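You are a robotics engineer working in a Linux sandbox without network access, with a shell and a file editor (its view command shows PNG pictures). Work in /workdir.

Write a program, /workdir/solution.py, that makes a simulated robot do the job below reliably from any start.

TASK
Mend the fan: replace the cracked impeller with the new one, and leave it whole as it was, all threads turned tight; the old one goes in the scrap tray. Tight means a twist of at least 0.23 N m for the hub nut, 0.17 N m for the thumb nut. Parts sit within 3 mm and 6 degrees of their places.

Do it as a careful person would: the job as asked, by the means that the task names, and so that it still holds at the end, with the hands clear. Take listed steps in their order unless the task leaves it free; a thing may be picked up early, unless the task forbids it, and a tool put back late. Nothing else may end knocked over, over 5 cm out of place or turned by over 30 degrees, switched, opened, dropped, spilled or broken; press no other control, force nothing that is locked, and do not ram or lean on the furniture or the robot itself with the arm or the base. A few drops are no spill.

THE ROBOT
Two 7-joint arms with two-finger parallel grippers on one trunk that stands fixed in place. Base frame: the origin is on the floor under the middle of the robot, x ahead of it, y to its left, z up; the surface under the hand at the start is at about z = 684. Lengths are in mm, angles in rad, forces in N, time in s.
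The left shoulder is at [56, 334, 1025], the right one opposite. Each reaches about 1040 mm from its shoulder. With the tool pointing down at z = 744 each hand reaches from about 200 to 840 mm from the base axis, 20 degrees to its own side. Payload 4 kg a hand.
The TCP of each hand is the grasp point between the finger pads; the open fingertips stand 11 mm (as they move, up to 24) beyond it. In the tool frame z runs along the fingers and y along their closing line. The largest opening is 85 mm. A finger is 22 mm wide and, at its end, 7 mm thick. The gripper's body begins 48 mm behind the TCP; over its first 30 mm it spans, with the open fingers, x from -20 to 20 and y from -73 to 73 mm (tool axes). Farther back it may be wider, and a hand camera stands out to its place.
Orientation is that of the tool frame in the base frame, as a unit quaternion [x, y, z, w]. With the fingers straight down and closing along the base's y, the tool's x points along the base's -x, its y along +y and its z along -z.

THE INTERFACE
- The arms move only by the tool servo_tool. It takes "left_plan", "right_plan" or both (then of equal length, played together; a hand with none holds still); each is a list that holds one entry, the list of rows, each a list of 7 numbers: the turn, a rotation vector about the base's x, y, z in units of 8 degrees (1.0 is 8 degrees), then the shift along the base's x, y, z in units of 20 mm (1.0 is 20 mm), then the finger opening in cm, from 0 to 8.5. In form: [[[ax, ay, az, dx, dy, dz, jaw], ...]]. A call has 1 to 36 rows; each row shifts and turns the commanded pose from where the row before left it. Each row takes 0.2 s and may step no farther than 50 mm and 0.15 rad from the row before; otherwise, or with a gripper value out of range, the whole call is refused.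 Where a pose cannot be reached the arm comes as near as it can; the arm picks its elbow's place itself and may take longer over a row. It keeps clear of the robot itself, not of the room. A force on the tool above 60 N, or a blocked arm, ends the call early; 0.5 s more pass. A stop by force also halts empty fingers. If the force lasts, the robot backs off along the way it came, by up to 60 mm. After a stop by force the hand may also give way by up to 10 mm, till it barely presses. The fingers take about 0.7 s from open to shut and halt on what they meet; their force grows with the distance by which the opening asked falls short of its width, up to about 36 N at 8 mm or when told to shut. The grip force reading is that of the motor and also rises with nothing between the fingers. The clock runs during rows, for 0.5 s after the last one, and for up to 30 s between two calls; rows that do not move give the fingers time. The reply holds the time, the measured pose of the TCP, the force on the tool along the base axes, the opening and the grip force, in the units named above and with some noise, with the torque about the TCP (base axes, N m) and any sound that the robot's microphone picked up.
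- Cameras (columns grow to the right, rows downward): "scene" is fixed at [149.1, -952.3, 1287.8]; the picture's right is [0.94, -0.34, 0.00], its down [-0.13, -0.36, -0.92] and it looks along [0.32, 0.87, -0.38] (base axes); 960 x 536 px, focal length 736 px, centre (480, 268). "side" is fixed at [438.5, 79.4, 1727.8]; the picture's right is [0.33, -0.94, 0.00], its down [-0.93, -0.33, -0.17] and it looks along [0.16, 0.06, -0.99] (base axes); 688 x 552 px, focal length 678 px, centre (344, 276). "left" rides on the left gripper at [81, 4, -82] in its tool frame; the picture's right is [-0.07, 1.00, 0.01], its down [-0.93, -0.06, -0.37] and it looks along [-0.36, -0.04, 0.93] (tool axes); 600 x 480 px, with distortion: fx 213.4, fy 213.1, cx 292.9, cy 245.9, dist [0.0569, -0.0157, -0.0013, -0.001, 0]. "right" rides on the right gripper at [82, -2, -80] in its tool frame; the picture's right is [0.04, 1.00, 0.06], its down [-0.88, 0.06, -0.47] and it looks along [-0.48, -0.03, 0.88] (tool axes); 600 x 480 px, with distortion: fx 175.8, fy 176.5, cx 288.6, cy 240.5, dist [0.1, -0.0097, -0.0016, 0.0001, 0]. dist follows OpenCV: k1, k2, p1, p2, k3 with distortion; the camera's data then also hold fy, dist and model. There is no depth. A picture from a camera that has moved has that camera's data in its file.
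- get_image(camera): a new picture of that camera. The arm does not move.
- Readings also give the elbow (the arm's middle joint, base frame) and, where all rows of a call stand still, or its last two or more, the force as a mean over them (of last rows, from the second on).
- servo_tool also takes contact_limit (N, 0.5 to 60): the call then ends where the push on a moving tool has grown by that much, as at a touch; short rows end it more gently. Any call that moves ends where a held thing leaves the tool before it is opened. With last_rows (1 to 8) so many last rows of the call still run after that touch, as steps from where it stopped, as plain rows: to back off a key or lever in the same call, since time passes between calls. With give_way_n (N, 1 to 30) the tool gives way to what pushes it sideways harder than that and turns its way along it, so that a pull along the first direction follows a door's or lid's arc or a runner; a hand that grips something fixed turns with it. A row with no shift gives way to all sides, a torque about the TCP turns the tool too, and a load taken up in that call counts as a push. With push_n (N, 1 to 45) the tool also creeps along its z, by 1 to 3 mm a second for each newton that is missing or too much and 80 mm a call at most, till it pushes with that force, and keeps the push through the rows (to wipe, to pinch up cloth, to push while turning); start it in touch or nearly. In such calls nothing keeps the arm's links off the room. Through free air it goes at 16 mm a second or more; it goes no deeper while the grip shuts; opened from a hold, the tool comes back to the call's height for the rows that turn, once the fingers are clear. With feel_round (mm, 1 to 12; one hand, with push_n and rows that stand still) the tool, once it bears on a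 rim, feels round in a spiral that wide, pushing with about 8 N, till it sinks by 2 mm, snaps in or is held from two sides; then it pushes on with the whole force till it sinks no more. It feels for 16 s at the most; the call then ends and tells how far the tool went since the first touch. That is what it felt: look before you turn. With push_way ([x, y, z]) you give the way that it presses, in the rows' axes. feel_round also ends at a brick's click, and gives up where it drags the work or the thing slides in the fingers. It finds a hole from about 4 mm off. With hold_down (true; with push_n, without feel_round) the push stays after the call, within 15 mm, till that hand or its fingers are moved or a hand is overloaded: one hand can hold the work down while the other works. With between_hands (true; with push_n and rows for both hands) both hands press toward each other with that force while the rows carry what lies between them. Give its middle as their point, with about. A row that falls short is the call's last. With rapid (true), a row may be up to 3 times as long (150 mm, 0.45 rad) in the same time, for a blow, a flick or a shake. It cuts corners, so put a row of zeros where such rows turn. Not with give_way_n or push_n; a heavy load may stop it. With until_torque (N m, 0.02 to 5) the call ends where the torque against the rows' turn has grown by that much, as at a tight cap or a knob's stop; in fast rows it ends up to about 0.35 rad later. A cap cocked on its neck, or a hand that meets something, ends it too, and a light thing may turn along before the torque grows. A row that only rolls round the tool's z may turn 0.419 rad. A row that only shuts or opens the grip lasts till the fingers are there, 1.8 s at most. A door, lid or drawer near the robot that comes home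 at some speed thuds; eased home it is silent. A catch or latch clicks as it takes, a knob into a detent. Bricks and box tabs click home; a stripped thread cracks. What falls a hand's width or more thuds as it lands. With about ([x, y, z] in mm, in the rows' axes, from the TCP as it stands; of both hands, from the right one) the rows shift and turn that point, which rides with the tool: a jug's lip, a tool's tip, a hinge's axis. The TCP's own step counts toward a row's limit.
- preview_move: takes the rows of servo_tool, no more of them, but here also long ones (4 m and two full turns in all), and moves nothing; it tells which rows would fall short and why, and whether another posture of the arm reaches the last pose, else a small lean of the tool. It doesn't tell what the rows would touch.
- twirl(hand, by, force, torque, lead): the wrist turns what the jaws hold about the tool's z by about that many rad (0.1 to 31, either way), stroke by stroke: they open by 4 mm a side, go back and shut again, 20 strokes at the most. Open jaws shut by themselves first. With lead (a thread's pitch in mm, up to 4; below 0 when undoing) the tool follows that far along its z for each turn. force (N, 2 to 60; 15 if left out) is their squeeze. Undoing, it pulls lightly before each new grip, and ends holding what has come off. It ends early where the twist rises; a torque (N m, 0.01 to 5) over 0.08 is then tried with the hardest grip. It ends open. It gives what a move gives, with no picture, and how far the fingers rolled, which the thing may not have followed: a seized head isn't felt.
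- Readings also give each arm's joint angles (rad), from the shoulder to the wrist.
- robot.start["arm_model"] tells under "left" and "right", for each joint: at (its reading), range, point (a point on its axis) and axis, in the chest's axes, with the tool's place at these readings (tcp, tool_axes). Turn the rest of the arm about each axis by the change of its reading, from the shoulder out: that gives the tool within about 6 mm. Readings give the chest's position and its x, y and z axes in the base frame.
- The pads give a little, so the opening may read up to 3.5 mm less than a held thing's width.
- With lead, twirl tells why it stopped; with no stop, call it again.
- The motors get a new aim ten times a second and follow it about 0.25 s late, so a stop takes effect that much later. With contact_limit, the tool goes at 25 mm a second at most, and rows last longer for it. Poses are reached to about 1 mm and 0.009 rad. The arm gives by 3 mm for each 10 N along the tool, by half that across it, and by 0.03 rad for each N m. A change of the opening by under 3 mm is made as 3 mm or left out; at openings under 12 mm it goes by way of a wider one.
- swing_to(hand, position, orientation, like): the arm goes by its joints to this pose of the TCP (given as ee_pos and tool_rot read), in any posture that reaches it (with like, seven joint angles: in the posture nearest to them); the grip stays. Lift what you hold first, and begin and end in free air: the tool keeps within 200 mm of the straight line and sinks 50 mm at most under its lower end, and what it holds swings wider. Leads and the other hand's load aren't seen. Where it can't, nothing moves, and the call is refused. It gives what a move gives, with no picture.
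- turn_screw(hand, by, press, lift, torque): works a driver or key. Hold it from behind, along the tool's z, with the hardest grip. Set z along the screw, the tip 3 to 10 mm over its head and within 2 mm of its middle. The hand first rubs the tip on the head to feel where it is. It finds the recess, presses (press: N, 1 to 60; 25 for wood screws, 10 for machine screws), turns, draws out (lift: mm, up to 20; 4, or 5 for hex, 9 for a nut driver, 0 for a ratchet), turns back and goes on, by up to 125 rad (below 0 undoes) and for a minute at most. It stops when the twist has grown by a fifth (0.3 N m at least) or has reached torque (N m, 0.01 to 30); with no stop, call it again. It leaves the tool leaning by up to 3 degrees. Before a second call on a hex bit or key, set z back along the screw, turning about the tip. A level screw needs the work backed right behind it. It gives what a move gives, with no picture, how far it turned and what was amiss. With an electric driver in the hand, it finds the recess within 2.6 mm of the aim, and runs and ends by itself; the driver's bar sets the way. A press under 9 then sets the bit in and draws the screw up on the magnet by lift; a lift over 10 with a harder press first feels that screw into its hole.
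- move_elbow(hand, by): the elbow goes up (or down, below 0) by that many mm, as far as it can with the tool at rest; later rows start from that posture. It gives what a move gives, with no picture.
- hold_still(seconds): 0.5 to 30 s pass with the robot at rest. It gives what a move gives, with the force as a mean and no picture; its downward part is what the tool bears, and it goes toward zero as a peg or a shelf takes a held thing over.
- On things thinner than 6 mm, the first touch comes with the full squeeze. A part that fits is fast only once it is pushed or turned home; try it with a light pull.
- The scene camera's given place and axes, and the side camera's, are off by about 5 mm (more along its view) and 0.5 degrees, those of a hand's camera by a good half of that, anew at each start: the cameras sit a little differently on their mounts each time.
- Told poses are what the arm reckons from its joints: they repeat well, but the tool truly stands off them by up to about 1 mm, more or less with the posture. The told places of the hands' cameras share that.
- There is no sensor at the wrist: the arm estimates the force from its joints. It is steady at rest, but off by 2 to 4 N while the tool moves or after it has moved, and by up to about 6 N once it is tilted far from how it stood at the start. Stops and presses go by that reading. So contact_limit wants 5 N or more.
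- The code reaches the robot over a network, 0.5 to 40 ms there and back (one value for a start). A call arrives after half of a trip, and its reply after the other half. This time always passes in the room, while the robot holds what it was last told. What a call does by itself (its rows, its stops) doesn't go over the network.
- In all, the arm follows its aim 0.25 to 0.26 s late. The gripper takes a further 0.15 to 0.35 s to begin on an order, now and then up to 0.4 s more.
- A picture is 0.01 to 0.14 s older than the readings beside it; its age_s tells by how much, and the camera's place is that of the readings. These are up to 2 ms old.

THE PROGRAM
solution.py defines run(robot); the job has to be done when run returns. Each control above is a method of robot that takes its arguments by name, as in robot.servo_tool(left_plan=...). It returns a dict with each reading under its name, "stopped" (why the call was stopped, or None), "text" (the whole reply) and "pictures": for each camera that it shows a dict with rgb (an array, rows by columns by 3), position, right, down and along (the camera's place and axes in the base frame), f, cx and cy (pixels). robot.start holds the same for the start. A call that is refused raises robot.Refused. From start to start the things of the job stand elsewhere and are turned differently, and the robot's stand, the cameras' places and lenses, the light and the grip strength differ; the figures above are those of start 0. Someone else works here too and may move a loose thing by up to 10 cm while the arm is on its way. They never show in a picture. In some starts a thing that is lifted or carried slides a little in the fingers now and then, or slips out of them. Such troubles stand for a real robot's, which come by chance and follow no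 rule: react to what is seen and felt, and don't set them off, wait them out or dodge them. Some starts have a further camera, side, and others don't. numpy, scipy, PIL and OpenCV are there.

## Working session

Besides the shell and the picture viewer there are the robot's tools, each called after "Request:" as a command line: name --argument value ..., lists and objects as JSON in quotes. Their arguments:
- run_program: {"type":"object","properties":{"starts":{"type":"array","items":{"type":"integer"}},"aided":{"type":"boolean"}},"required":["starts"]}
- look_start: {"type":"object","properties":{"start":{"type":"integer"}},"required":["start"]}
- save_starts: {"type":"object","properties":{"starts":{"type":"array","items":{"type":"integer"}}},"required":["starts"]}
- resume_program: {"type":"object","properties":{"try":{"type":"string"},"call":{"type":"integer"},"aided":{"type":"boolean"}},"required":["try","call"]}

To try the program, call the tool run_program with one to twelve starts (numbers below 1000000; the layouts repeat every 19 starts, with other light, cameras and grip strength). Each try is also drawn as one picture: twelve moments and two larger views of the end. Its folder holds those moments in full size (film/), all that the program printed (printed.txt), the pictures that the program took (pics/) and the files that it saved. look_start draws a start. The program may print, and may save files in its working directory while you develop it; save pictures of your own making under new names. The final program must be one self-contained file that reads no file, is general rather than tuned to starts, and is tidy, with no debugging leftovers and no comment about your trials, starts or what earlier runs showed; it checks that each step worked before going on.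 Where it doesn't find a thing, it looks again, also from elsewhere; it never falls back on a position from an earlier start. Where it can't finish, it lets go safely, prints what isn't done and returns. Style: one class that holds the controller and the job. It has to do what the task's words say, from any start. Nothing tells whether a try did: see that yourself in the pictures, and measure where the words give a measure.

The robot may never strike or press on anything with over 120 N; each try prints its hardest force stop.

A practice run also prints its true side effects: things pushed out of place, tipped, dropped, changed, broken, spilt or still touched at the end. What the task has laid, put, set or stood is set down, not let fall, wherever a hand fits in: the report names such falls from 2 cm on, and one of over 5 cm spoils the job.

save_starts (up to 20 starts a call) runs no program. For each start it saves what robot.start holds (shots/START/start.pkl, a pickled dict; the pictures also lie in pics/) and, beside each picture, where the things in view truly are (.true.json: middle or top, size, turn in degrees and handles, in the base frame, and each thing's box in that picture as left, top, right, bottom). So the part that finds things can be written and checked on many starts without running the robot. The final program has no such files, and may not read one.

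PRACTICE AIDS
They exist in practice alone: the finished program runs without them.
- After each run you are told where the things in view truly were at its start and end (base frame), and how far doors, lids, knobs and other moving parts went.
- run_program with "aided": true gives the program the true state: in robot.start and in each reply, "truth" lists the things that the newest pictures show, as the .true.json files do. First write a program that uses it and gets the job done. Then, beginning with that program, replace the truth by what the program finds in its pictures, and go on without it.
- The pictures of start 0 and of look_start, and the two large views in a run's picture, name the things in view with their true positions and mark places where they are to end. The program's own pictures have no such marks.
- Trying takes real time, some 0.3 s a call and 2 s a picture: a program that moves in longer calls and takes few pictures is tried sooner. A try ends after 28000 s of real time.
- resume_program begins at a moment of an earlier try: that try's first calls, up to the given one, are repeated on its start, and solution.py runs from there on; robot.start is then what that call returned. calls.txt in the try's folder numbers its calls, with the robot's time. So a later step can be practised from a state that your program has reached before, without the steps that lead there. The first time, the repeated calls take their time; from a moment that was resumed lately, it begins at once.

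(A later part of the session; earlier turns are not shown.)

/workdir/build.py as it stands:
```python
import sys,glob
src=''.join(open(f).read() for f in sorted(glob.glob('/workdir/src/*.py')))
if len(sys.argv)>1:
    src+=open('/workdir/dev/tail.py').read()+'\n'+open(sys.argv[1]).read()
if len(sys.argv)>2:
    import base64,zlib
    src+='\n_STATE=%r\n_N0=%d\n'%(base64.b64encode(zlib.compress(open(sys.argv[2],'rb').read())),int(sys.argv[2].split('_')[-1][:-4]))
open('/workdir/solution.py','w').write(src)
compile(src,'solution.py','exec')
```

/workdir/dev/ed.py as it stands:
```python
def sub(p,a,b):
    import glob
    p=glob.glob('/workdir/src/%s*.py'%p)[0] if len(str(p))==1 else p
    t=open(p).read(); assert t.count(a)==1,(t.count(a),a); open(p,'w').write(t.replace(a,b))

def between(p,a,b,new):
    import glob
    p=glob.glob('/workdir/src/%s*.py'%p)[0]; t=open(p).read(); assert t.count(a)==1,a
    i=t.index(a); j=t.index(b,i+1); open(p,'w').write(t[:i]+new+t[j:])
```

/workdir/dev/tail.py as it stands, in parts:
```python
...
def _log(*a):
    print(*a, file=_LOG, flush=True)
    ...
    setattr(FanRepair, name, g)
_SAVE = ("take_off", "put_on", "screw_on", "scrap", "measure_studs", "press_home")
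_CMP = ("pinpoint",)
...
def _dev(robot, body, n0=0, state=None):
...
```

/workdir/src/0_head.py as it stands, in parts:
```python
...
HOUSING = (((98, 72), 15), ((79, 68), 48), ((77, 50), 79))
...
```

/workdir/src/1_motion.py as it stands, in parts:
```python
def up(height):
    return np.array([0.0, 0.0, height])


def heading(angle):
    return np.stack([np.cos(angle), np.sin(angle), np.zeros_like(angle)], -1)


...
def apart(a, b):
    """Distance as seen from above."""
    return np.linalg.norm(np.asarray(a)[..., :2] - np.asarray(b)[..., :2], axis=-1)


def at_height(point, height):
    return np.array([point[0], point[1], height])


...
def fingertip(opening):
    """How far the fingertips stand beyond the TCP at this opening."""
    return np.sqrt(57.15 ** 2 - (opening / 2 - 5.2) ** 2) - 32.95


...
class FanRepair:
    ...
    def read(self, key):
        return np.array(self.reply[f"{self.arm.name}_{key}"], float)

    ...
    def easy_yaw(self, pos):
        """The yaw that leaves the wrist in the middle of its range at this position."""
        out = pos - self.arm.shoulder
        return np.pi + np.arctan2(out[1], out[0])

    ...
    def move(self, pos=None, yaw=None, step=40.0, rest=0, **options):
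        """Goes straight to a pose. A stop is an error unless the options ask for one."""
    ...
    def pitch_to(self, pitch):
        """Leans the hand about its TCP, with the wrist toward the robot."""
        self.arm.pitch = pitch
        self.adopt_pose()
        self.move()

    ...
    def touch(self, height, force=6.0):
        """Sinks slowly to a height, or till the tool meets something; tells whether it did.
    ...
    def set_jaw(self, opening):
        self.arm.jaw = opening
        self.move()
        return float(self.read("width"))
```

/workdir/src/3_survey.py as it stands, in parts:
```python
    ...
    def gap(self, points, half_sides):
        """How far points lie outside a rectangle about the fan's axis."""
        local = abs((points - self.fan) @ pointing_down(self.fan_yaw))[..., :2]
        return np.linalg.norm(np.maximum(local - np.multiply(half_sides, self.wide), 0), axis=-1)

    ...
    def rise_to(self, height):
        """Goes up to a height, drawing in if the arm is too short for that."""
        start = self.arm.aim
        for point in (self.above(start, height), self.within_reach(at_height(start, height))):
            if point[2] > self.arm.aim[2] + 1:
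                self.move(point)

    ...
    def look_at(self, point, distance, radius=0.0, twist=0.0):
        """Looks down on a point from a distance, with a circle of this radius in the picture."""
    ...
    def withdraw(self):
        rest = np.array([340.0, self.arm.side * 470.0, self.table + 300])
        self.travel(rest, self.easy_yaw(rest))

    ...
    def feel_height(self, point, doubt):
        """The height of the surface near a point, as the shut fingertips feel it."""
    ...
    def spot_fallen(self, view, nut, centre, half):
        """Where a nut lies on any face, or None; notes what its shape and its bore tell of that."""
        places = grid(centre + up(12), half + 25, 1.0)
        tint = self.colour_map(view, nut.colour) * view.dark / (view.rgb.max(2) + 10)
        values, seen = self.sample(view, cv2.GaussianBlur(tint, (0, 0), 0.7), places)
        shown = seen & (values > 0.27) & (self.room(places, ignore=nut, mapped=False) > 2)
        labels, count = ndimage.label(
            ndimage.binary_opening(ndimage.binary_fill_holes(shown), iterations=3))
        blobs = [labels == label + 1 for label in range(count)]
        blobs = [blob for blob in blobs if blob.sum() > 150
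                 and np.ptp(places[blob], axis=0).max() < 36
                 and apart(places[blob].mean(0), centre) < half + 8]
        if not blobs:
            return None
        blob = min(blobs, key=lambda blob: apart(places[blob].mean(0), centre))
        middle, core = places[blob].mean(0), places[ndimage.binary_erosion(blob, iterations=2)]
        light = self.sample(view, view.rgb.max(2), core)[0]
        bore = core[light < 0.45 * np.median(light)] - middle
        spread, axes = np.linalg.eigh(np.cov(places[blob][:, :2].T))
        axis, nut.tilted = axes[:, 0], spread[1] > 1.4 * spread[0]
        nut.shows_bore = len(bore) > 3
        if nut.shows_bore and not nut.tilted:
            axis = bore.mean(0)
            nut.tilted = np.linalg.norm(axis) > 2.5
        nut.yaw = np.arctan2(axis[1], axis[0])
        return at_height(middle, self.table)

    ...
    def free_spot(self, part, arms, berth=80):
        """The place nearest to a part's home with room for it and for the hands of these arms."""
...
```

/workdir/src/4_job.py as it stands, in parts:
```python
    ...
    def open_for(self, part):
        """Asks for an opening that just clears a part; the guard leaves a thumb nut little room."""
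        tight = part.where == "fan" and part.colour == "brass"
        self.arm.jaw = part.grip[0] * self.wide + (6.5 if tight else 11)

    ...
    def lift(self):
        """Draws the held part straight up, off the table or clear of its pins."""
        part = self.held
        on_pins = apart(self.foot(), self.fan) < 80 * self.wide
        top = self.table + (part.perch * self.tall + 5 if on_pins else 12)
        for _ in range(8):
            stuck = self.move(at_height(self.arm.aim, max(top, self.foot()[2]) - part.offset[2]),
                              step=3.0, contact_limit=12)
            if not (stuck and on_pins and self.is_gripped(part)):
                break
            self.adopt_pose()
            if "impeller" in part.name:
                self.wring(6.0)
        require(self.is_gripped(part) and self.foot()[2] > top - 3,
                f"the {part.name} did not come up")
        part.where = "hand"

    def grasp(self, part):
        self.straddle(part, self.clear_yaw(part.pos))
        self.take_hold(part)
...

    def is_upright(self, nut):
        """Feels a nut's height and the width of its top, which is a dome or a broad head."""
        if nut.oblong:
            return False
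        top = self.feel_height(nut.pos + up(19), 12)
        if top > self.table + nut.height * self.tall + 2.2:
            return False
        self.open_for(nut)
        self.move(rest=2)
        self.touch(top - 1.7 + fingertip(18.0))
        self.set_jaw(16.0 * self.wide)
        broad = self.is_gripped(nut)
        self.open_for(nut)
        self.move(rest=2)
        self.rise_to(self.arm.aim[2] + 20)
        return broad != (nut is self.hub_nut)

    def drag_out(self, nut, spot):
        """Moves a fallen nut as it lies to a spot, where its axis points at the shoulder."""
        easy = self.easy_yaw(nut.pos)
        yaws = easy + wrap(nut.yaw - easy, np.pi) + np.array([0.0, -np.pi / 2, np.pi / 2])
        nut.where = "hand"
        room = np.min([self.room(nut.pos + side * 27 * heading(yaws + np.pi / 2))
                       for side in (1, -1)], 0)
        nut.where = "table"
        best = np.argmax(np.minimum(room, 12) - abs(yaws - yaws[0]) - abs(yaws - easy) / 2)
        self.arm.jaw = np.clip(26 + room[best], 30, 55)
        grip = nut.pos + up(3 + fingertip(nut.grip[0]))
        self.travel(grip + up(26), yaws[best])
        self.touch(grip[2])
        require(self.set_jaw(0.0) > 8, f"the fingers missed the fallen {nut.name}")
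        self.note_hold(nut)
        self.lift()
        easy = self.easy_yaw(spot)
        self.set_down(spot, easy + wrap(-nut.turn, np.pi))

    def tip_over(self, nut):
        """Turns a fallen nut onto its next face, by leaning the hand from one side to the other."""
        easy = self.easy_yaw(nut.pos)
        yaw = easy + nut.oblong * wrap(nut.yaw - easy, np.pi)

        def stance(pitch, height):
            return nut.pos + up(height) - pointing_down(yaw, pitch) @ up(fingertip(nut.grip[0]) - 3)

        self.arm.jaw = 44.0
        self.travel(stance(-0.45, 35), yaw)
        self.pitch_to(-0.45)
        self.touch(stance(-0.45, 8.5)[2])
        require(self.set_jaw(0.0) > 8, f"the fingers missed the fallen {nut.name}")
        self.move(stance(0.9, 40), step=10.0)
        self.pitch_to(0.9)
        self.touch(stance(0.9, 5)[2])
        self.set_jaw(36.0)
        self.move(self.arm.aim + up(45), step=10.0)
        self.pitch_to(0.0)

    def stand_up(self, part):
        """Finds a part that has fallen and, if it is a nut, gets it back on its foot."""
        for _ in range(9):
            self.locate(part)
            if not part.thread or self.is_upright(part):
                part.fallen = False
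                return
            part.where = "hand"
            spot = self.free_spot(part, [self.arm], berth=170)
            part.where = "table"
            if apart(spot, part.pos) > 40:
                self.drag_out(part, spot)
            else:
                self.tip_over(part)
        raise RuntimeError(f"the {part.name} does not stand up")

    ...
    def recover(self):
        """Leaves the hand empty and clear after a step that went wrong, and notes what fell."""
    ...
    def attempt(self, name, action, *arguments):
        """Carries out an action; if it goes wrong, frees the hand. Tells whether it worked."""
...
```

```bash
cd /workdir; cat > /tmp/e.py <<'EOF'
exec(open('/workdir/dev/ed.py').read())
sub(3,"(values > 0.27)","(values > 0.24)")
between(4,'''    def is_upright''','''    def drag_out''','''    def is_upright(self, nut):
        """An upright hub nut hides its bore; a thumb nut shows it and is broad at the top."""
        if nut.tilted or nut.shows_bore == (nut is self.hub_nut):
            return False
        top = nut.pos + up(nut.height * self.tall)
        felt = self.feel_height(top, 12)
        nut.tilted = felt > top[2] + 2.2
        if nut.tilted or nut is self.hub_nut:
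            return not nut.tilted
        self.open_for(nut)
        self.move(rest=2)
        self.touch(felt - 1.8 + fingertip(18.0))
        broad = self.set_jaw(16.0 * self.wide) > 18.5 * self.wide
        self.open_for(nut)
        self.move(rest=2)
        self.rise_to(self.arm.aim[2] + 20)
        return broad

''')
sub(4,'''        nut.where = "hand"
        room = np.min([self.room(nut.pos + side * 27 * heading(yaws + np.pi / 2))
                       for side in (1, -1)], 0)
        nut.where = "table"
''','''        room = np.min([self.room(nut.pos + side * 27 * heading(yaws + np.pi / 2), ignore=nut)
                       for side in (1, -1)], 0)
''')
sub(4,'''            part.where = "hand"
            spot = self.free_spot(part, [self.arm], berth=170)
            part.where = "table"
''','''            spot = self.free_spot(part, [self.arm], berth=170)
''')
sub(4,"nut.oblong * wrap","nut.tilted * wrap")
sub('/workdir/dev/tail.py','_SAVE = ("take_off",','_SAVE = ("stand_up", "take_off",')
EOF
python3 /tmp/e.py; cat > dev/x_drop.py <<'EOF'
def run(robot):
    def body(J):
        if J.table is None:
            steps = [("a", J.take_stock), ("b", J.take_off, J.disc), ("c", J.measure_studs)]
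            steps += [("d", J.take_off, p) for p in (*J.thumb_nuts, J.guard, J.hub_nut)]
            for s in steps:
                assert any(J.attempt(*s) for _ in range(3))
        rng = np.random.default_rng(int(J.table * 1000) + J.robot.n)
        for k in range(6):
            nut = [J.hub_nut, J.thumb_nuts[0], J.thumb_nuts[1]][k % 3]
            assert any(J.attempt("pick", J.pick, nut) for _ in range(3))
            share = rng.uniform(0, 1)
            place = nut.pos + (J.fan - nut.pos) * share * (J.gap(nut.pos, HOUSING[0][0]) - 25) / apart(nut.pos, J.fan)
            J.move(J.arm.aim + up(rng.uniform(45, 75)))
            J.move(at_height(place, J.arm.aim[2]), J.easy_yaw(place))
            J.pitch_to(rng.uniform(0.2, 0.8))
            J.set_jaw(40.0); J.pitch_to(0.0)
            J.recover()
            _log("DROP", nut.name, "#%d" % J.robot.n); t0 = J.reply["time_s"]
            ok = any(J.attempt("stand", lambda: None) for _ in range(3))
            J.look_at(nut.pos, 200)
            t = min([t for t in J.robot.truth if nut.name in t["name"]], key=lambda t: apart(t["centre"], nut.pos), default=None)
            _log("RESULT", nut.name, ok, t and t["tilt"], "%.0fs" % (J.reply["time_s"] - t0))
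            if not ok or t["tilt"]: break
        J.withdraw()
    _dev(robot, body, globals().get("_N0", 0), globals().get("_STATE"))
EOF
python3 build.py dev/x_drop.py; cp -r src /tmp/src_031
```

```text
(no output)
```

Request:
run_program --starts '[38,49,42,113,108,54,110,78]' --aided true

```text
start 38: the program ran to its end; ended at 653 s after 345 calls; force stops 0; side effects: none; picture: runs/031_start38/film.png
truly, at the start (base frame, mm): new impeller middle [509.0, 305.0, 695.0], turned 135.0 degrees; finger guard middle [647.0, 120.0, 760.0], turned -87.0 degrees; hub nut middle [647.0, 120.0, 752.0], turned -87.0 degrees; thumb nut middle [643.0, 183.0, 753.0], turned -87.0 degrees; thumb nut middle [650.0, 56.0, 753.0], turned -87.0 degrees; front disc middle [647.0, 120.0, 766.0], turned -87.0 degrees; cracked impeller middle [648.0, 120.0, 734.0], turned -87.0 degrees; scrap tray top [656.0, -84.0, 687.0], turned -53.0 degrees; scrap tray middle [656.0, -84.0, 697.0], turned -53.0 degrees
truly, at the end (base frame, mm): 
Trouble when trying to stand: a pose is out of the left arm's reach
Trouble when freeing the hand: a pose is out of the left arm's reach
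Trouble when freeing the hand: a pose is out of the left arm's reach
Trouble when trying to stand: a pose is out of the left arm's reach
Trouble when freeing the hand: a pose is out of the left arm's reach
Trouble when freeing the hand: a pose is out of the left arm's reach
Trouble when freeing the hand: a pose is out of the left arm's reach
Trouble when trying to stand: a pose is out of the left arm's reach
Trouble when freeing the hand: a pose is out of the left arm's reach
Trouble when freeing the hand: a pose is out of the left arm's reach
Trouble when freeing the hand: a pose is out of the left arm's reach
 200)
    ~~~~~~~~~^^^^^^^^^^^^^^
  File "solution.py", line 497, in look_at
    self.travel(self.within_reach(pos), yaw)
    ~~~~~~~~~~~^^^^^^^^^^^^^^^^^^^^^^^^^^^^^
  File "solution.py", line 473, in travel
    self.move(self.within_reach(at_height(pos, max(height, pos[2]))), yaw)
    ~~~~~~~~~^^^^^^^^^^^^^^^^^^^^^^^^^^^^^^^^^^^^^^^^^^^^^^^^^^^^^^^^^^^^^
  File "solution.py", line 208, in move
    stop = self.play(rows, **options)
  File "solution.py", line 193, in play
    raise RuntimeError(f"a pose is out of the {arm.name} arm's reach")
RuntimeError: a pose is out of the left arm's reach

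start 49: the program ran to its end; ended at 1368 s after 867 calls; force stops 0; side effects: none; picture: runs/031_start49/film.png
truly, at the start (base frame, mm): new impeller middle [456.0, -267.0, 818.0], turned -45.0 degrees; finger guard middle [572.0, 52.0, 896.0], turned -93.0 degrees; hub nut middle [572.0, 52.0, 887.0], turned -93.0 degrees; thumb nut middle [576.0, 121.0, 887.0], turned -93.0 degrees; thumb nut middle [567.0, -17.0, 887.0], turned -93.0 degrees; front disc middle [572.0, 52.0, 903.0], turned -93.0 degrees; cracked impeller middle [573.0, 52.0, 865.0], turned -93.0 degrees; scrap tray top [664.0, 237.0, 808.0], turned -16.0 degrees; scrap tray middle [664.0, 237.0, 820.0], turned -16.0 degrees
truly, at the end (base frame, mm): new impeller middle [456.0, -267.0, 818.0], turned -45.0 degrees; finger guard middle [392.0, -109.0, 825.0], turned -117.0 degrees; thumb nut middle [564.0, 409.0, 812.0], turned -51.0 degrees; thumb nut middle [1140.0, -307.0, 810.0], turned 177.0 degrees; front disc middle [401.0, 216.0, 849.0], turned -72.0 degrees; cracked impeller middle [573.0, 52.0, 865.0], turned -93.0 degrees; scrap tray top [664.0, 237.0, 808.0], turned -16.0 degrees
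Trouble when trying to stand: the left arm was stopped: stopped in row 24 (left hand): the held thing left the tool; the commanded pose is now the measured one
Trouble when trying to stand: the left arm was stopped: stopped in row 1 (left hand): the held thing left the tool; the commanded pose is now the measured one
Trouble when trying to stand: the thumb nut is nowhere to be seen
Trouble when trying to stand: the thumb nut is nowhere to be seen
Trouble when trying to stand: the thumb nut is nowhere to be seen

start 42: the program ran to its end; ended at 1337 s after 784 calls; force stops 0; side effects: none; picture: runs/031_start42/film.png
truly, at the start (base frame, mm): new impeller middle [436.0, 120.0, 818.0], turned -145.0 degrees; finger guard middle [639.0, 3.0, 900.0], turned -84.0 degrees; hub nut middle [639.0, 3.0, 891.0], turned -84.0 degrees; thumb nut middle [631.0, 74.0, 891.0], turned -84.0 degrees; thumb nut middle [646.0, -68.0, 891.0], turned -84.0 degrees; front disc middle [639.0, 3.0, 908.0], turned -84.0 degrees; cracked impeller middle [640.0, 3.0, 867.0], turned -84.0 degrees; scrap tray top [684.0, -240.0, 808.0], turned -89.0 degrees; scrap tray middle [684.0, -240.0, 820.0], turned -89.0 degrees
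truly, at the end (base frame, mm): new impeller middle [436.0, 120.0, 818.0], turned -145.0 degrees; finger guard middle [424.0, -152.0, 825.0], turned -107.0 degrees; hub nut middle [530.0, -61.0, 812.0], turned -93.0 degrees; thumb nut middle [388.0, 32.0, 812.0], turned 18.0 degrees; thumb nut middle [654.0, -116.0, 812.0], turned 124.0 degrees; front disc middle [636.0, 228.0, 850.0], turned -65.0 degrees; cracked impeller middle [640.0, 3.0, 867.0], turned -84.0 degrees; scrap tray top [684.0, -240.0, 808.0], turned -89.0 degrees; scrap tray middle [684.0, -240.0, 820.0], turned -89.0 degrees; leaflet middle [911.0, 35.0, 953.0], turned -89.0 degrees
Trouble when trying to stand: the fingers missed the fallen thumb nut
Trouble when trying to stand: a pose is out of the right arm's reach
Trouble when trying to stand: a pose is out of the right arm's reach
Trouble when trying to pick: a pose is out of the right arm's reach
Trouble when freeing the hand: a pose is out of the right arm's reach
Trouble when freeing the hand: a pose is out of the right arm's reach
Trouble when freeing the hand: a pose is out of the right arm's reach
Trouble when trying to pick: a pose is out of the right arm's reach
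Trouble when freeing the hand: a pose is out of the right arm's reach
Trouble when freeing the hand: a pose is out of the right arm's reach
Trouble when freeing the hand: a pose is out of the right arm's reach
Trouble when trying to pick: a pose is out of the right arm's reach
Trouble when freeing the hand: a pose is out of the right arm's reach
Trouble when freeing the hand: a pose is out of the right arm's reach
Trouble when freeing the hand: a pose is out of the right arm's reach
Traceback (most recent call last):
  File "solution.py", line 1369, in _dev
    body(J)
    ~~~~^^^
  File "solution.py", line 1384, in body
    assert any(J.attempt("pick", J.pick, nut) for _ in range(3))
           ~~~^^^^^^^^^^^^^^^^^^^^^^^^^^^^^^^^^^^^^^^^^^^^^^^^^^
AssertionError

start 113: the program ran to its end; ended at 586 s after 318 calls; force stops 0; side effects: none; picture: runs/031_start113/film.png
truly, at the start (base frame, mm): new impeller middle [505.0, 27.0, 668.0], turned -177.0 degrees; finger guard middle [459.0, -130.0, 733.0], turned -97.0 degrees; hub nut middle [459.0, -130.0, 725.0], turned -97.0 degrees; thumb nut middle [467.0, -64.0, 726.0], turned -97.0 degrees; thumb nut middle [451.0, -197.0, 726.0], turned -97.0 degrees; front disc middle [459.0, -130.0, 739.0], turned -97.0 degrees; cracked impeller middle [460.0, -131.0, 707.0], turned -97.0 degrees; scrap tray top [345.0, -426.0, 661.0], turned -40.0 degrees; scrap tray middle [345.0, -426.0, 670.0], turned -40.0 degrees
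truly, at the end (base frame, mm): new impeller middle [505.0, 27.0, 668.0], turned -177.0 degrees; finger guard middle [235.0, 27.0, 674.0], turned -67.0 degrees; hub nut middle [456.0, 144.0, 664.0], turned 101.0 degrees; thumb nut middle [415.0, 56.0, 664.0], turned 131.0 degrees; thumb nut middle [432.0, -308.0, 664.0], turned 47.0 degrees; front disc middle [277.0, -112.0, 694.0], turned -77.0 degrees; cracked impeller middle [460.0, -131.0, 707.0], turned -97.0 degrees; scrap tray top [345.0, -426.0, 661.0], turned -40.0 degrees; scrap tray middle [345.0, -426.0, 670.0], turned -40.0 degrees
Trouble when trying to stand: a pose is out of the right arm's reach
Trouble when trying to stand: a pose is out of the right arm's reach
Trouble when trying to stand: a pose is out of the right arm's reach

start 108: the program ran to its end; ended at 588 s after 315 calls; force stops 0; side effects: fan nose is still touched; picture: runs/031_start108/film.png
truly, at the start (base frame, mm): new impeller middle [523.0, -357.0, 631.0], turned -128.0 degrees; finger guard middle [601.0, -1.0, 694.0], turned -91.0 degrees; hub nut middle [601.0, -1.0, 686.0], turned -91.0 degrees; thumb nut middle [603.0, 64.0, 687.0], turned -91.0 degrees; thumb nut middle [600.0, -67.0, 687.0], turned -91.0 degrees; front disc middle [601.0, -1.0, 699.0], turned -91.0 degrees; cracked impeller middle [602.0, -1.0, 669.0], turned -91.0 degrees; scrap tray top [541.0, 365.0, 623.0], turned -52.0 degrees; scrap tray middle [541.0, 365.0, 632.0], turned -52.0 degrees; leaflet middle [895.0, 59.0, 737.0], turned -73.0 degrees
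truly, at the end (base frame, mm): new impeller middle [523.0, -357.0, 631.0], turned -128.0 degrees; finger guard middle [393.0, 144.0, 636.0], turned -68.0 degrees; hub nut middle [402.0, -360.0, 652.0], turned 39.0 degrees; thumb nut middle [512.0, 175.0, 626.0], turned 134.0 degrees; front disc middle [599.0, -208.0, 655.0], turned -110.0 degrees; cracked impeller middle [602.0, -1.0, 669.0], turned -91.0 degrees; scrap tray top [541.0, 365.0, 623.0], turned -52.0 degrees; scrap tray middle [541.0, 365.0, 632.0], turned -52.0 degrees
Trouble when trying to stand: the fingers missed the fallen hub nut
Trouble when trying to stand: a pose is out of the right arm's reach
Trouble when freeing the hand: a pose is out of the right arm's reach
Trouble when freeing the hand: a pose is out of the right arm's reach
Trouble when freeing the hand: a pose is out of the right arm's reach
Trouble when trying to stand: a pose is out of the right arm's reach
Trouble when freeing the hand: a pose is out of the right arm's reach
Trouble when freeing the hand: a pose is out of the right arm's reach
Trouble when freeing the hand: a pose is out of the right arm's reach
200)
    ~~~~~~~~~^^^^^^^^^^^^^^
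  File "solution.py", line 497, in look_at
    self.travel(self.within_reach(pos), yaw)
    ~~~~~~~~~~~^^^^^^^^^^^^^^^^^^^^^^^^^^^^^
  File "solution.py", line 473, in travel
    self.move(self.within_reach(at_height(pos, max(height, pos[2]))), yaw)
    ~~~~~~~~~^^^^^^^^^^^^^^^^^^^^^^^^^^^^^^^^^^^^^^^^^^^^^^^^^^^^^^^^^^^^^
  File "solution.py", line 208, in move
    stop = self.play(rows, **options)
  File "solution.py", line 193, in play
    raise RuntimeError(f"a pose is out of the {arm.name} arm's reach")
RuntimeError: a pose is out of the right arm's reach

start 54: the program ran to its end; ended at 1576 s after 895 calls; force stops 0; side effects: none; picture: runs/031_start54/film.png
truly, at the start (base frame, mm): new impeller middle [577.0, 214.0, 702.0], turned 94.0 degrees; finger guard middle [614.0, 36.0, 766.0], turned -91.0 degrees; hub nut middle [614.0, 36.0, 759.0], turned -91.0 degrees; thumb nut middle [615.0, 99.0, 759.0], turned -91.0 degrees; thumb nut middle [614.0, -27.0, 759.0], turned -91.0 degrees; front disc middle [614.0, 36.0, 772.0], turned -91.0 degrees; cracked impeller middle [615.0, 36.0, 740.0], turned -91.0 degrees; scrap tray top [455.0, -137.0, 694.0], turned -73.0 degrees; scrap tray middle [455.0, -137.0, 703.0], turned -73.0 degrees; leaflet middle [836.0, -82.0, 803.0], turned -90.0 degrees
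truly, at the end (base frame, mm): new impeller middle [580.0, 215.0, 702.0], turned 96.0 degrees; finger guard middle [438.0, 288.0, 708.0], turned -82.0 degrees; hub nut middle [601.0, 299.0, 697.0], turned -173.0 degrees; thumb nut middle [527.0, 350.0, 700.0], turned 21.0 degrees; front disc middle [436.0, 52.0, 727.0], turned -111.0 degrees; cracked impeller middle [615.0, 36.0, 740.0], turned -91.0 degrees; scrap tray top [455.0, -137.0, 694.0], turned -73.0 degrees
Trouble when trying to stand: the thumb nut does not stand up
Trouble when trying to stand: the left arm was stopped: stopped in row 1 (left hand): the held thing left the tool; the commanded pose is now the measured one
Trouble when trying to stand: the left arm was stopped: stopped in row 14 (left hand): the held thing left the tool; the commanded pose is now the measured one

start 110: the program ran to its end; ended at 549 s after 304 calls; force stops 0; side effects: none; picture: runs/031_start110/film.png
truly, at the start (base frame, mm): new impeller middle [627.0, -147.0, 666.0], turned 52.0 degrees; finger guard middle [589.0, 109.0, 733.0], turned -86.0 degrees; hub nut middle [589.0, 109.0, 725.0], turned -86.0 degrees; thumb nut middle [585.0, 175.0, 725.0], turned -86.0 degrees; thumb nut middle [594.0, 43.0, 725.0], turned -86.0 degrees; front disc middle [589.0, 109.0, 739.0], turned -86.0 degrees; cracked impeller middle [590.0, 109.0, 706.0], turned -86.0 degrees; scrap tray top [603.0, 328.0, 658.0], turned -114.0 degrees; scrap tray middle [603.0, 328.0, 667.0], turned -114.0 degrees; leaflet middle [831.0, 62.0, 771.0], turned -79.0 degrees
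truly, at the end (base frame, mm): new impeller middle [627.0, -147.0, 666.0], turned 52.0 degrees; finger guard middle [459.0, -105.0, 672.0], turned -111.0 degrees; hub nut middle [687.0, 429.0, 661.0], turned -68.0 degrees; thumb nut middle [441.0, 19.0, 661.0], turned 143.0 degrees; thumb nut middle [580.0, -73.0, 661.0], turned 168.0 degrees; front disc middle [417.0, 260.0, 692.0], turned -63.0 degrees; cracked impeller middle [590.0, 109.0, 706.0], turned -86.0 degrees; scrap tray top [603.0, 328.0, 658.0], turned -114.0 degrees; scrap tray middle [603.0, 328.0, 667.0], turned -114.0 degrees
Trouble when trying to stand: a pose is out of the left arm's reach
Trouble when trying to stand: a pose is out of the left arm's reach
Trouble when trying to stand: a pose is out of the left arm's reach

start 78: the program ran to its end; ended at 827 s after 469 calls; force stops 0; side effects: none; picture: runs/031_start78/film.png
truly, at the start (base frame, mm): new impeller middle [421.0, -267.0, 839.0], turned 73.0 degrees; finger guard middle [537.0, 30.0, 914.0], turned -87.0 degrees; hub nut middle [537.0, 30.0, 905.0], turned -87.0 degrees; thumb nut middle [533.0, 103.0, 905.0], turned -87.0 degrees; thumb nut middle [540.0, -44.0, 905.0], turned -87.0 degrees; front disc middle [537.0, 30.0, 920.0], turned -87.0 degrees; cracked impeller middle [538.0, 30.0, 884.0], turned -87.0 degrees; scrap tray top [469.0, 262.0, 830.0], turned 131.0 degrees; scrap tray middle [469.0, 262.0, 841.0], turned 131.0 degrees
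truly, at the end (base frame, mm): new impeller middle [421.0, -267.0, 839.0], turned 73.0 degrees; finger guard middle [683.0, 240.0, 846.0], turned -41.0 degrees; hub nut middle [376.0, 51.0, 834.0], turned 67.0 degrees; thumb nut middle [372.0, 123.0, 834.0], turned 31.0 degrees; thumb nut middle [544.0, -251.0, 834.0], turned 157.0 degrees; front disc middle [319.0, -132.0, 868.0], turned -115.0 degrees; cracked impeller middle [538.0, 30.0, 884.0], turned -87.0 degrees; scrap tray top [469.0, 262.0, 830.0], turned 131.0 degrees; scrap tray middle [469.0, 262.0, 841.0], turned 131.0 degrees
Trouble when trying to pick: a pose is out of the right arm's reach
Trouble when freeing the hand: a pose is out of the right arm's reach
Trouble when freeing the hand: a pose is out of the right arm's reach
Trouble when freeing the hand: a pose is out of the right arm's reach
Trouble when trying to pick: a pose is out of the right arm's reach
Trouble when freeing the hand: a pose is out of the right arm's reach
Trouble when freeing the hand: a pose is out of the right arm's reach
Trouble when freeing the hand: a pose is out of the right arm's reach
Trouble when trying to pick: a pose is out of the right arm's reach
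Trouble when freeing the hand: a pose is out of the right arm's reach
Trouble when freeing the hand: a pose is out of the right arm's reach
Trouble when freeing the hand: a pose is out of the right arm's reach
Traceback (most recent call last):
  File "solution.py", line 1369, in _dev
    body(J)
    ~~~~^^^
  File "solution.py", line 1384, in body
    assert any(J.attempt("pick", J.pick, nut) for _ in range(3))
           ~~~^^^^^^^^^^^^^^^^^^^^^^^^^^^^^^^^^^^^^^^^^^^^^^^^^^
AssertionError
```

```bash
cd /workdir; for s in 38 49 42 113 108 54 110 78; do echo "== $s"; sed -n '/^DROP/,$p' runs/031_start$s/log.txt | grep "^DROP\|^RESULT\|CMP\|^> tip_over\|^> drag_out\|^< is_upr\|^!! \(tip\|drag\|is_up\|look_r\|pinp\)" | sed 's/  */ /g; s/ err \[[^]]*\]//; s/RuntimeError//; s/ yaw [-0-9.]* [-0-9.]*//; s/ CMP [a-z]* nut//; s/\[[a-z]* nut[^#]*//; s/< is_upright //' | cut -c1-60 | awk '{printf "%s | ", $0} /^RESULT/{print ""}' | cut -c1-900; echo; done
```

```text
== 38
DROP hub nut #270 |  [518.3 52.5 683.8] tilt 180 | False | > drag_out #276 |  [420.7 69.3 683.8] tilt 180 | False | > tip_over #296 | !! tip_over ("a pose is out of the left arm's reach") |  [422. 38.7 683.8] tilt 180 | False | > tip_over #317 | !! tip_over ("a pose is out of the left arm's reach") | !! look_round ("a pose is out of the left arm's reach") | 

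== 49
DROP hub nut #244 |  [380.6 -23.2 803.9] tilt 0 | False | > drag_out #251 |  [607.2 363.5 803.9] tilt 0 | True | RESULT hub nut True 0 48s | 
 [ 523.5 -128.6 803.9] tilt 0 | DROP thumb nut #304 |  [548.7 -96.5 803.9] tilt 53 | False | > drag_out #311 |  [ 272.7 -169.8 803.9] tilt 53 | False | > tip_over #330 | !! tip_over ('the left arm was stopped: stopped in row 24 (l |  [ 272. -226.2 803.9] tilt 180 | False | > drag_out #359 | False | > tip_over #389 |  [ 296.7 -184.2 803.9] tilt 90 | False | > tip_over #409 |  [ 293.8 -178.3 803.9] tilt 0 | !! is_upright ('the left arm was stopped: stopped in row 1 ( |  [ 307.8 -176.2 803.9] tilt 0 | False | > tip_over #459 |  [ 307.1 -172.2 803.9] tilt 90 | False | > tip_over #479 | False | > tip_over #509 |  [ 305.8 -168.8 803.9] tilt 90 | False | > tip_over #529 |  [ 303.9 -164.1 803.9] tilt 0 | True | RESULT thumb nut True 0 414s | 
 [539.6 291.9 803.9] tilt 0 | DROP thumb nut #585 |  [601.4 339.2 803.9] tilt 90 | False | > drag_out #592 |  [564.1 403.7 803.9] tilt 90 | False | > tip_over #611 |  [562.8 408.9 803.9] tilt 0 | True | RESULT thumb nut True 0 87s | 
 [607.9 365. 803.9] tilt 0 | DROP hub nut #666 |  [714.5 340. 803.9] tilt 0 | True | RESULT hub nut True 0 17s | 
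 [ 326.8 -157.3 803.9] tilt 0 | DROP thumb nut #708 |  [ 392.5 -101.1 803.9] tilt 0 |  [ 392.5 -101.1 803.9] tilt 0 |  [ 392.5 -101.1 803.9] tilt 0 | RESULT thumb nut False 0 192s | 

== 42
DROP hub nut #294 |  [530.8 -60.8 802.9] tilt 0 | True | RESULT hub nut True 0 25s | 
 [ 551.2 -188.4 802.9] tilt 0 | DROP thumb nut #336 |  [ 647.4 -124.4 802.9] tilt 0 | False | > drag_out #353 | !! drag_out ('the fingers missed the fallen thumb nut') |  [ 655.3 -116. 802.9] tilt 0 | True | RESULT thumb nut True 0 70s | 
 [477.5 207.1 802.9] tilt 0 | DROP thumb nut #410 | False | > drag_out #429 |  [392.7 35.7 802.9] tilt 180 | False | > tip_over #460 |  [390. 34.4 802.9] tilt 90 | False | > tip_over #479 |  [387.1 29.4 802.9] tilt 0 | False | > tip_over #508 |  [385.6 28. 802.9] tilt 90 | False | > tip_over #527 | False | > tip_over #556 |  [385.4 27.4 802.9] tilt 90 | False | > tip_over #575 |  [382.7 24.4 802.9] tilt 0 | False | > tip_over #604 | !! tip_over ("a pose is out of the right arm's reach") |  [380.4 23.2 802.9] tilt 90 | False | > tip_over #622 | !! tip_over ("a pose is out of the right arm's reach") | False | > drag_out #650 |  [391.9 36.2 802.9] tilt 180 | False | > tip_over #681 |  [390.7 34.6 802.9] tilt 90 | False | > tip_over #700 |  [388. 31.5 802.9] tilt 0 | True | RESULT thumb nut True 0 519s | 
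 [530.4 -61.5 802.9] tilt 0 |  [530.5 -61.5 802.9] tilt 0 |  [530.4 -61.5 802.9] tilt 0 | 

== 113
DROP hub nut #256 |  [ 516.7 -261.9 657.1] tilt 180 | False | > drag_out #262 |  [456.7 144.4 657.1] tilt 180 | False | > tip_over #281 | !! tip_over ("a pose is out of the right arm's reach") |  [456.5 144.4 657.1] tilt 180 | False | > tip_over #294 | !! tip_over ("a pose is out of the right arm's reach") |  [456.3 144.3 657.1] tilt 180 | False | > tip_over #307 | !! tip_over ("a pose is out of the right arm's reach") | RESULT hub nut False 180 80s | 

== 108
DROP hub nut #256 |  [512.7 -92.7 619.6] tilt 180 | False | > drag_out #263 | !! drag_out ('the fingers missed the fallen hub nut') |  [495.4 -6.5 619.6] tilt 180 | False | > drag_out #280 |  [ 408.6 -359.5 619.6] tilt 180 | False | > tip_over #300 | !! tip_over ("a pose is out of the right arm's reach") | !! look_round ("a pose is out of the right arm's reach") | 

== 54
DROP hub nut #263 |  [500.2 135.5 690.1] tilt 90 | False | > drag_out #269 |  [613.7 301.7 690.1] tilt 90 | False | > tip_over #289 |  [608.4 302. 690.1] tilt 180 | False | > tip_over #308 |  [606.1 299.9 690.1] tilt 90 | False | > tip_over #327 |  [601.3 299.9 690.1] tilt 0 | True | RESULT hub nut True 0 147s | 
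 [492.3 195.3 690.1] tilt 0 | DROP thumb nut #380 |  [507.6 172.8 690.1] tilt 90 | False | > drag_out #387 |  [552.5 328.7 690.1] tilt 90 | False | > tip_over #407 |  [551.3 328.9 690.1] tilt 180 | False | > tip_over #437 |  [553.1 330.1 690.1] tilt 90 | False | > tip_over #457 |  [559.4 330.1 690.1] tilt 0 | False | > tip_over #487 |  [557.2 330.3 690.1] tilt 90 | False | > tip_over #507 | False | > tip_over #537 |  [557.5 331.2 690.1] tilt 90 | False | > tip_over #557 |  [555.3 331.6 690.1] tilt 0 | False | > tip_over #587 |  [554.6 333.8 690.1] tilt 90 | False | > tip_over #610 | False | > tip_over #640 |  [550.6 336.7 690.1] tilt 90 | False | > tip_over #660 |  [550.1 337.7 690.1] tilt 0 | False | > tip_over #690 |  [550.5 338.5 690.1] tilt 90 | False | > tip_over #710 |  [548.6 340.2 690.1] tilt 180 | False | > tip_over #740 |  [550.9 343.3 690.1] tilt 90 | False | > tip_over #760 |

== 110
DROP hub nut #241 | False | > drag_out #247 |  [686.9 430. 653.8] tilt 180 | False | > tip_over #267 | !! tip_over ("a pose is out of the left arm's reach") |  [686.8 430. 653.8] tilt 180 | False | > tip_over #280 | !! tip_over ("a pose is out of the left arm's reach") |  [686.9 429.9 653.8] tilt 180 | False | > tip_over #293 | !! tip_over ("a pose is out of the left arm's reach") | RESULT hub nut False 180 80s | 

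== 78
DROP hub nut #267 |  [376.7 51.6 826.2] tilt 0 | True | RESULT hub nut True 0 17s | 
 [ 488.1 -164.2 826.2] tilt 0 | DROP thumb nut #310 | False | > drag_out #328 |  [ 544.1 -250.4 826.2] tilt 180 | False | > tip_over #357 |  [ 550. -251.4 826.2] tilt 90 | False | > tip_over #375 |  [ 546.8 -250.4 826.2] tilt 0 | True | RESULT thumb nut True 0 154s | 
!! pinpoint ("a pose is out of the right arm's reach") | !! pinpoint ("a pose is out of the right arm's reach") | !! pinpoint ("a pose is out of the right arm's reach") | 
```

```bash
cd /workdir; for s in 38 42 113 108 110 78; do echo "== $s"; sed -n '/^DROP/,$p' runs/031_start$s/log.txt | grep -m2 -B1 "out of reach" | sed 's/  */ /g; s/servo //; s/F \[[^]]*\] Mz [-0-9.]*//; s/hand out of reach, approached as far as the arm can//' | cut -c1-260; done
```

```text
== 38
 #302 595s l [407.3 79. 736.9] yaw 144.1  w 22.1 52.8 j7 -0.082 
 #303 600s l [407.9 79.4 736.8] yaw 144.3  w 22.1 52.7 j7 0.405 left : row 20 (row 20: joint 4 at its end (1 is at the shoulder); short by 0.0 mm and 0.052 rad)
--
> recover [] #303
 #304 600s l [408.1 79.2 736.9] yaw 144.3  w 22.1 52.9 j7 0.552 left : row 1 (row 1: joint 4 at its end (1 is at the shoulder); short by 0.0 mm and 0.052 rad)
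== 42
 #611 1090s r [372.7 12.7 855.7] yaw -132.6  w 23.2 81.3 j7 2.459 
 #612 1095s r [373. 13.9 855.7] yaw -132.6  w 23.2 82.1 j7 1.3 right : row 23 (row 23: joint 4 at its end (1 is at the shoulder); short by 1.0 mm and 0.052 rad)
--
 #628 1118s r [370.1 10.7 855.9] yaw -130.2  w 23.2 81.7 j7 2.484 
 #629 1123s r [370.8 12. 856.3] yaw -130.2  w 23.2 82.4 j7 1.351 right : row 23 (row 23: joint 4 at its end (1 is at the shoulder); short by 1.0 mm and 0.07 rad)
== 113
 #283 539s r [462.2 151.6 711.7] yaw -129.6  w 44.4 0.1 j7 0.199 
 #284 542s r [459.4 150. 710.1] yaw -129.8  w 44.4 0.0 j7 0.019 right : row 8 (row 8: joint 4 at its end (1 is at the shoulder); short by 1.0 mm and 0.052 rad)
--
 #296 555s r [462.6 151. 710.6] yaw -129.7  w 44.0 0.1 j7 0.319 
 #297 558s r [461.6 148.9 710.5] yaw -129.8  w 44.0 0.2 j7 0.014 right : row 8 (row 8: joint 4 at its end (1 is at the shoulder); short by 1.0 mm and 0.052 rad)
== 108
 #306 579s r [ 392.6 -358.9 672.7] yaw 174.8  w 22.5 37.7 j7 -0.051 
 #307 582s r [ 392.1 -358.4 672.7] yaw 174.8  w 22.5 37.8 j7 -0.051 right : row 14 (row 14: joint 4 at its end (1 is at the shoulder); short by 0.0 mm and 0.052 rad)
--
> recover [] #307
 #308 583s r [ 392.7 -358.4 673.1] yaw 174.8  w 22.5 37.5 j7 0.171 right : row 1 (row 1: joint 4 at its end (1 is at the shoulder); short by 0.0 mm and 0.052 rad)
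== 110
 #269 504s l [696.6 431.8 708.3] yaw -171.1  w 44.0 0.1 j7 0.073 
 #270 505s l [694.6 432.3 707.6] yaw -170.8  w 44.0 0.0 j7 0.007 left : row 7 (row 7: joint 4 at its end (1 is at the shoulder); short by 1.0 mm and 0.052 rad)
--
 #282 519s l [696.2 431.5 708.7] yaw -171.1  w 44.8 0.0 j7 0.155 
 #283 521s l [693.6 431.5 707.8] yaw -171.2  w 44.8 0.0 j7 0.014 left : row 7 (row 7: joint 4 at its end (1 is at the shoulder); short by 1.0 mm and 0.052 rad)
== 78
 #419 771s r [307.9 171.5 950.4] yaw 143.9  w 85.2 0.1 j7 0.932 
 #420 776s r [401.1 112.3 949.7] yaw -87.2  w 85.2 0.1 j7 3.061 right : row 17 (row 17: joint 6, 7 at its end (1 is at the shoulder); short by 5.0 mm and 0.122 rad)
--
 #422 777s r [401. 112.3 949.9] yaw -87.2  w 85.2 0.0 j7 3.06 
 #423 778s r [399.5 111.2 969.9] yaw -87.4  w 85.2 0.0 j7 3.061 right : row 3 (row 3: joint 6, 7 at its end (1 is at the shoulder); short by 11.0 mm and 0.0 rad)
```

```bash
cd /workdir; f() { sed 's/  */ /g; s/servo //; s/F \[[^]]*\] Mz [-0-9.]*//; s/j7.*{/{/; s/yaw [-0-9.]*//' | cut -c1-150; }; for s in 54 42 49 78; do python3 - $s <<'EOF'
import sys,re
L=open(f'/workdir/runs/031_start{sys.argv[1]}/log.txt').read().split('\n')
print(sys.argv[1],L[-2][:70])
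for i,l in enumerate(L):
    if l.startswith('> is_upright'):
        j=i
        while not (L[j].startswith('< is_upright') or L[j].startswith('!! is_up')): j+=1
        cmp=[x for x in L[i-4:i] if 'CMP' in x]
        if j-i>2 or (cmp and cmp[-1].endswith('tilt 0')):
            fh=[k for k in range(i,j) if L[k].startswith('< feel')]
            tail=[(re.search(r'\[ *[-\d.]+ +[-\d.]+ +([-\d.]+)',x).group(1),re.search(r' w ([\d.]+ [\d.]+)',x).group(1)) for x in L[fh[0]+1:j] if ' w ' in x][1:3] if fh else None
            print('  ',l[13:40],cmp and re.sub(' +',' ',cmp[-1][cmp[-1].index('err'):]),fh and L[fh[0]][14:],tail,L[j][13:20])
EOF
done
```

```text
54 END table 690.1370621035954 wide 0.9612941348207005 tall 0.94644284572
   [hub nut]  #346 err [1.3 0.9 0.1] yaw 137.6 -173.0 tilt 0 704.237 [] True
   [thumb nut]  #426 err [1.3 0.9 0.1] yaw -157.8 115.0 tilt 180 703.337 [('724.5', '31.9 0.4'), ('724.5', '14.7 0.0')] False
   [thumb nut]  #476 err [0.4 1.1 0.1] yaw -112.7 57.0 tilt 0 703.037 [('724.4', '31.9 0.4'), ('727.3', '15.2 0.0')] False
   [thumb nut]  #526 [] 703.037 [('724.4', '31.9 0.7'), ('725.3', '15.6 0.0')] False
   [thumb nut]  #576 err [0.3 0.6 0.1] yaw -131.6 59.0 tilt 0 703.037 [('724.9', '31.9 0.2'), ('727.4', '15.2 0.6')] False
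   [thumb nut]  #629 [] 703.237 [('724.7', '31.9 0.0'), ('724.8', '15.6 0.0')] False
   [thumb nut]  #679 err [1.1 0.7 0.1] yaw -111.0 90.0 tilt 0 702.937 [('724.8', '31.9 0.2'), ('727.3', '13.6 0.2')] False
   [thumb nut]  #729 err [0.6 1.2 0.1] yaw -118.1 81.0 tilt 180 703.337 [('724.7', '31.9 0.1'), ('724.7', '16.1 0.0')] False
   [thumb nut]  #779 err [-0.3 1.5 0.1] yaw -139.1 82.0 tilt 0 703.037 [('724.6', '31.9 0.0'), ('727.4', '14.7 0.0')]  Runtim
   [thumb nut]  #799 err [0.2 1. 0.1] yaw -112.2 86.0 tilt 0 703.037 [('724.3', '31.9 0.0'), ('727.2', '13.2 0.0')] False
   [thumb nut]  #849 [] 703.237 [('724.6', '31.9 0.0'), ('724.7', '14.7 0.5')] False
42 END table 802.9370621035954 wide 1.0834494756241158 tall 1.20703437250
   [hub nut]  #300 err [ 0.8 0.2 -0.1] yaw -51.2 -93.0 tilt 0 821.037 [] True
   [thumb nut]  #342 err [ 0.4 -0.4 -0.1] yaw -107.7 121.0 tilt 0 819.937 [('841.4', '33.9 0.0'), ('844.5', '16.8 0.1')] False
   [thumb nut]  #371 err [ 0.3 0. -0.1] yaw -101.8 124.0 tilt 0 819.437 [('841.1', '33.9 0.0'), ('841.', '23.5 47.4')] True
   [thumb nut]  #417 [] 819.137 [('841.', '33.9 0.1'), ('841.', '16.8 0.0')] False
   [thumb nut]  #449 err [ 0.7 -0.3 -0.1] yaw -99.8 -148.0 tilt 180 819.737 [('841.5', '33.9 0.1'), ('841.4', '17.1 1.0')] False
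   [thumb nut]  #497 err [ 0.1 -0.6 -0.1] yaw -88.9 54.0 tilt 0 819.237 [('841.2', '33.9 0.1'), ('843.3', '16.8 0.4')] False
   [thumb nut]  #545 [] 819.037 [('841.5', '33.9 0.1'), ('841.4', '16.8 0.1')] False
   [thumb nut]  #593 err [-0.3 -0.6 -0.1] yaw -41.2 51.0 tilt 0 818.937 [('841.3', '33.9 0.1'), ('843.2', '16.8 0.3')] False
   [thumb nut]  #639 [] 819.137 [('840.7', '33.9 0.0'), ('840.7', '16.8 0.1')] False
   [thumb nut]  #670 err [ 0.9 0.2 -0.1] yaw -16.0 -102.0 tilt 180 819.037 [('840.8', '33.9 0.1'), ('840.7', '16.8 0.0')] False
   [thumb nut]  #718 err [ 0. -0.5 -0.1] yaw -39.7 18.0 tilt 0 819.237 [('841.4', '33.9 0.1'), ('841.6', '22.3 38.3')] True
49 END table 803.9370621035954 wide 1.0469275302111343 tall 1.14788169464
   [hub nut]  #251 err [-1.4 6.8 -0.1] yaw -82.6 154.0 tilt 0 [] None False
   [hub nut]  #271 err [-0.8 -0.5 -0.1] yaw 143.7 -120.0 tilt 0 821.037 [] True
   [thumb nut]  #348 err [-0. 0.8 -0.1] yaw -141.8 18.0 tilt 180 819.737 [('841.6', '34.0 0.4'), ('841.6', '16.8 0.0')] False
   [thumb nut]  #378 [] 819.337 [('841.', '34.0 0.3'), ('841.1', '16.8 0.0')] False
   [thumb nut]  #428 err [-0.2 0.7 -0.1] yaw -98.2 -44.0 tilt 0 819.837 [('841.6', '34.0 0.0'), ('843.9', '15.8 0.1')]  Runtim
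   [thumb nut]  #448 err [-0.2 0.8 -0.1] yaw 78.7 -38.0 tilt 0 819.537 [('841.9', '34.0 0.4'), ('843.9', '16.8 0.6')] False
   [thumb nut]  #498 [] 819.737 [('841.7', '34.0 0.1'), ('841.6', '16.8 0.1')] False
   [thumb nut]  #548 err [-0.1 0.9 -0.1] yaw -103.1 -34.0 tilt 0 819.637 [('841.2', '34.0 0.0'), ('841.4', '22.1 42.3')] True
   [thumb nut]  #629 err [-1.2 -0.1 -0.1] yaw -119.3 -51.0 tilt 0 819.837 [('841.7', '34.0 0.1'), ('841.7', '22.1 41.9')] True
   [hub nut]  #672 err [-0.5 0. -0.1] yaw 152.3 -117.0 tilt 0 821.137 [] True
78 END table 826.2370621035955 wide 1.119126121052692 tall 1.094324540367
   [hub nut]  #273 err [ 0.7 -0.4 0.2] yaw 146.4 67.0 tilt 0 842.437 [] True
   [thumb nut]  #317 [] 840.937 [('862.6', '34.8 0.0'), ('862.5', '18.0 0.0')] False
   [thumb nut]  #346 err [3.1 2.6 0.2] yaw -50.0 48.0 tilt 180 840.937 [('862.3', '34.8 0.2'), ('863.4', '18.0 0.2')] False
   [thumb nut]  #393 err [2.8 2.6 0.2] yaw -155.6 155.0 tilt 0 841.037 [('862.2', '34.8 0.0'), ('862.1', '23.5 43.6')] True
```

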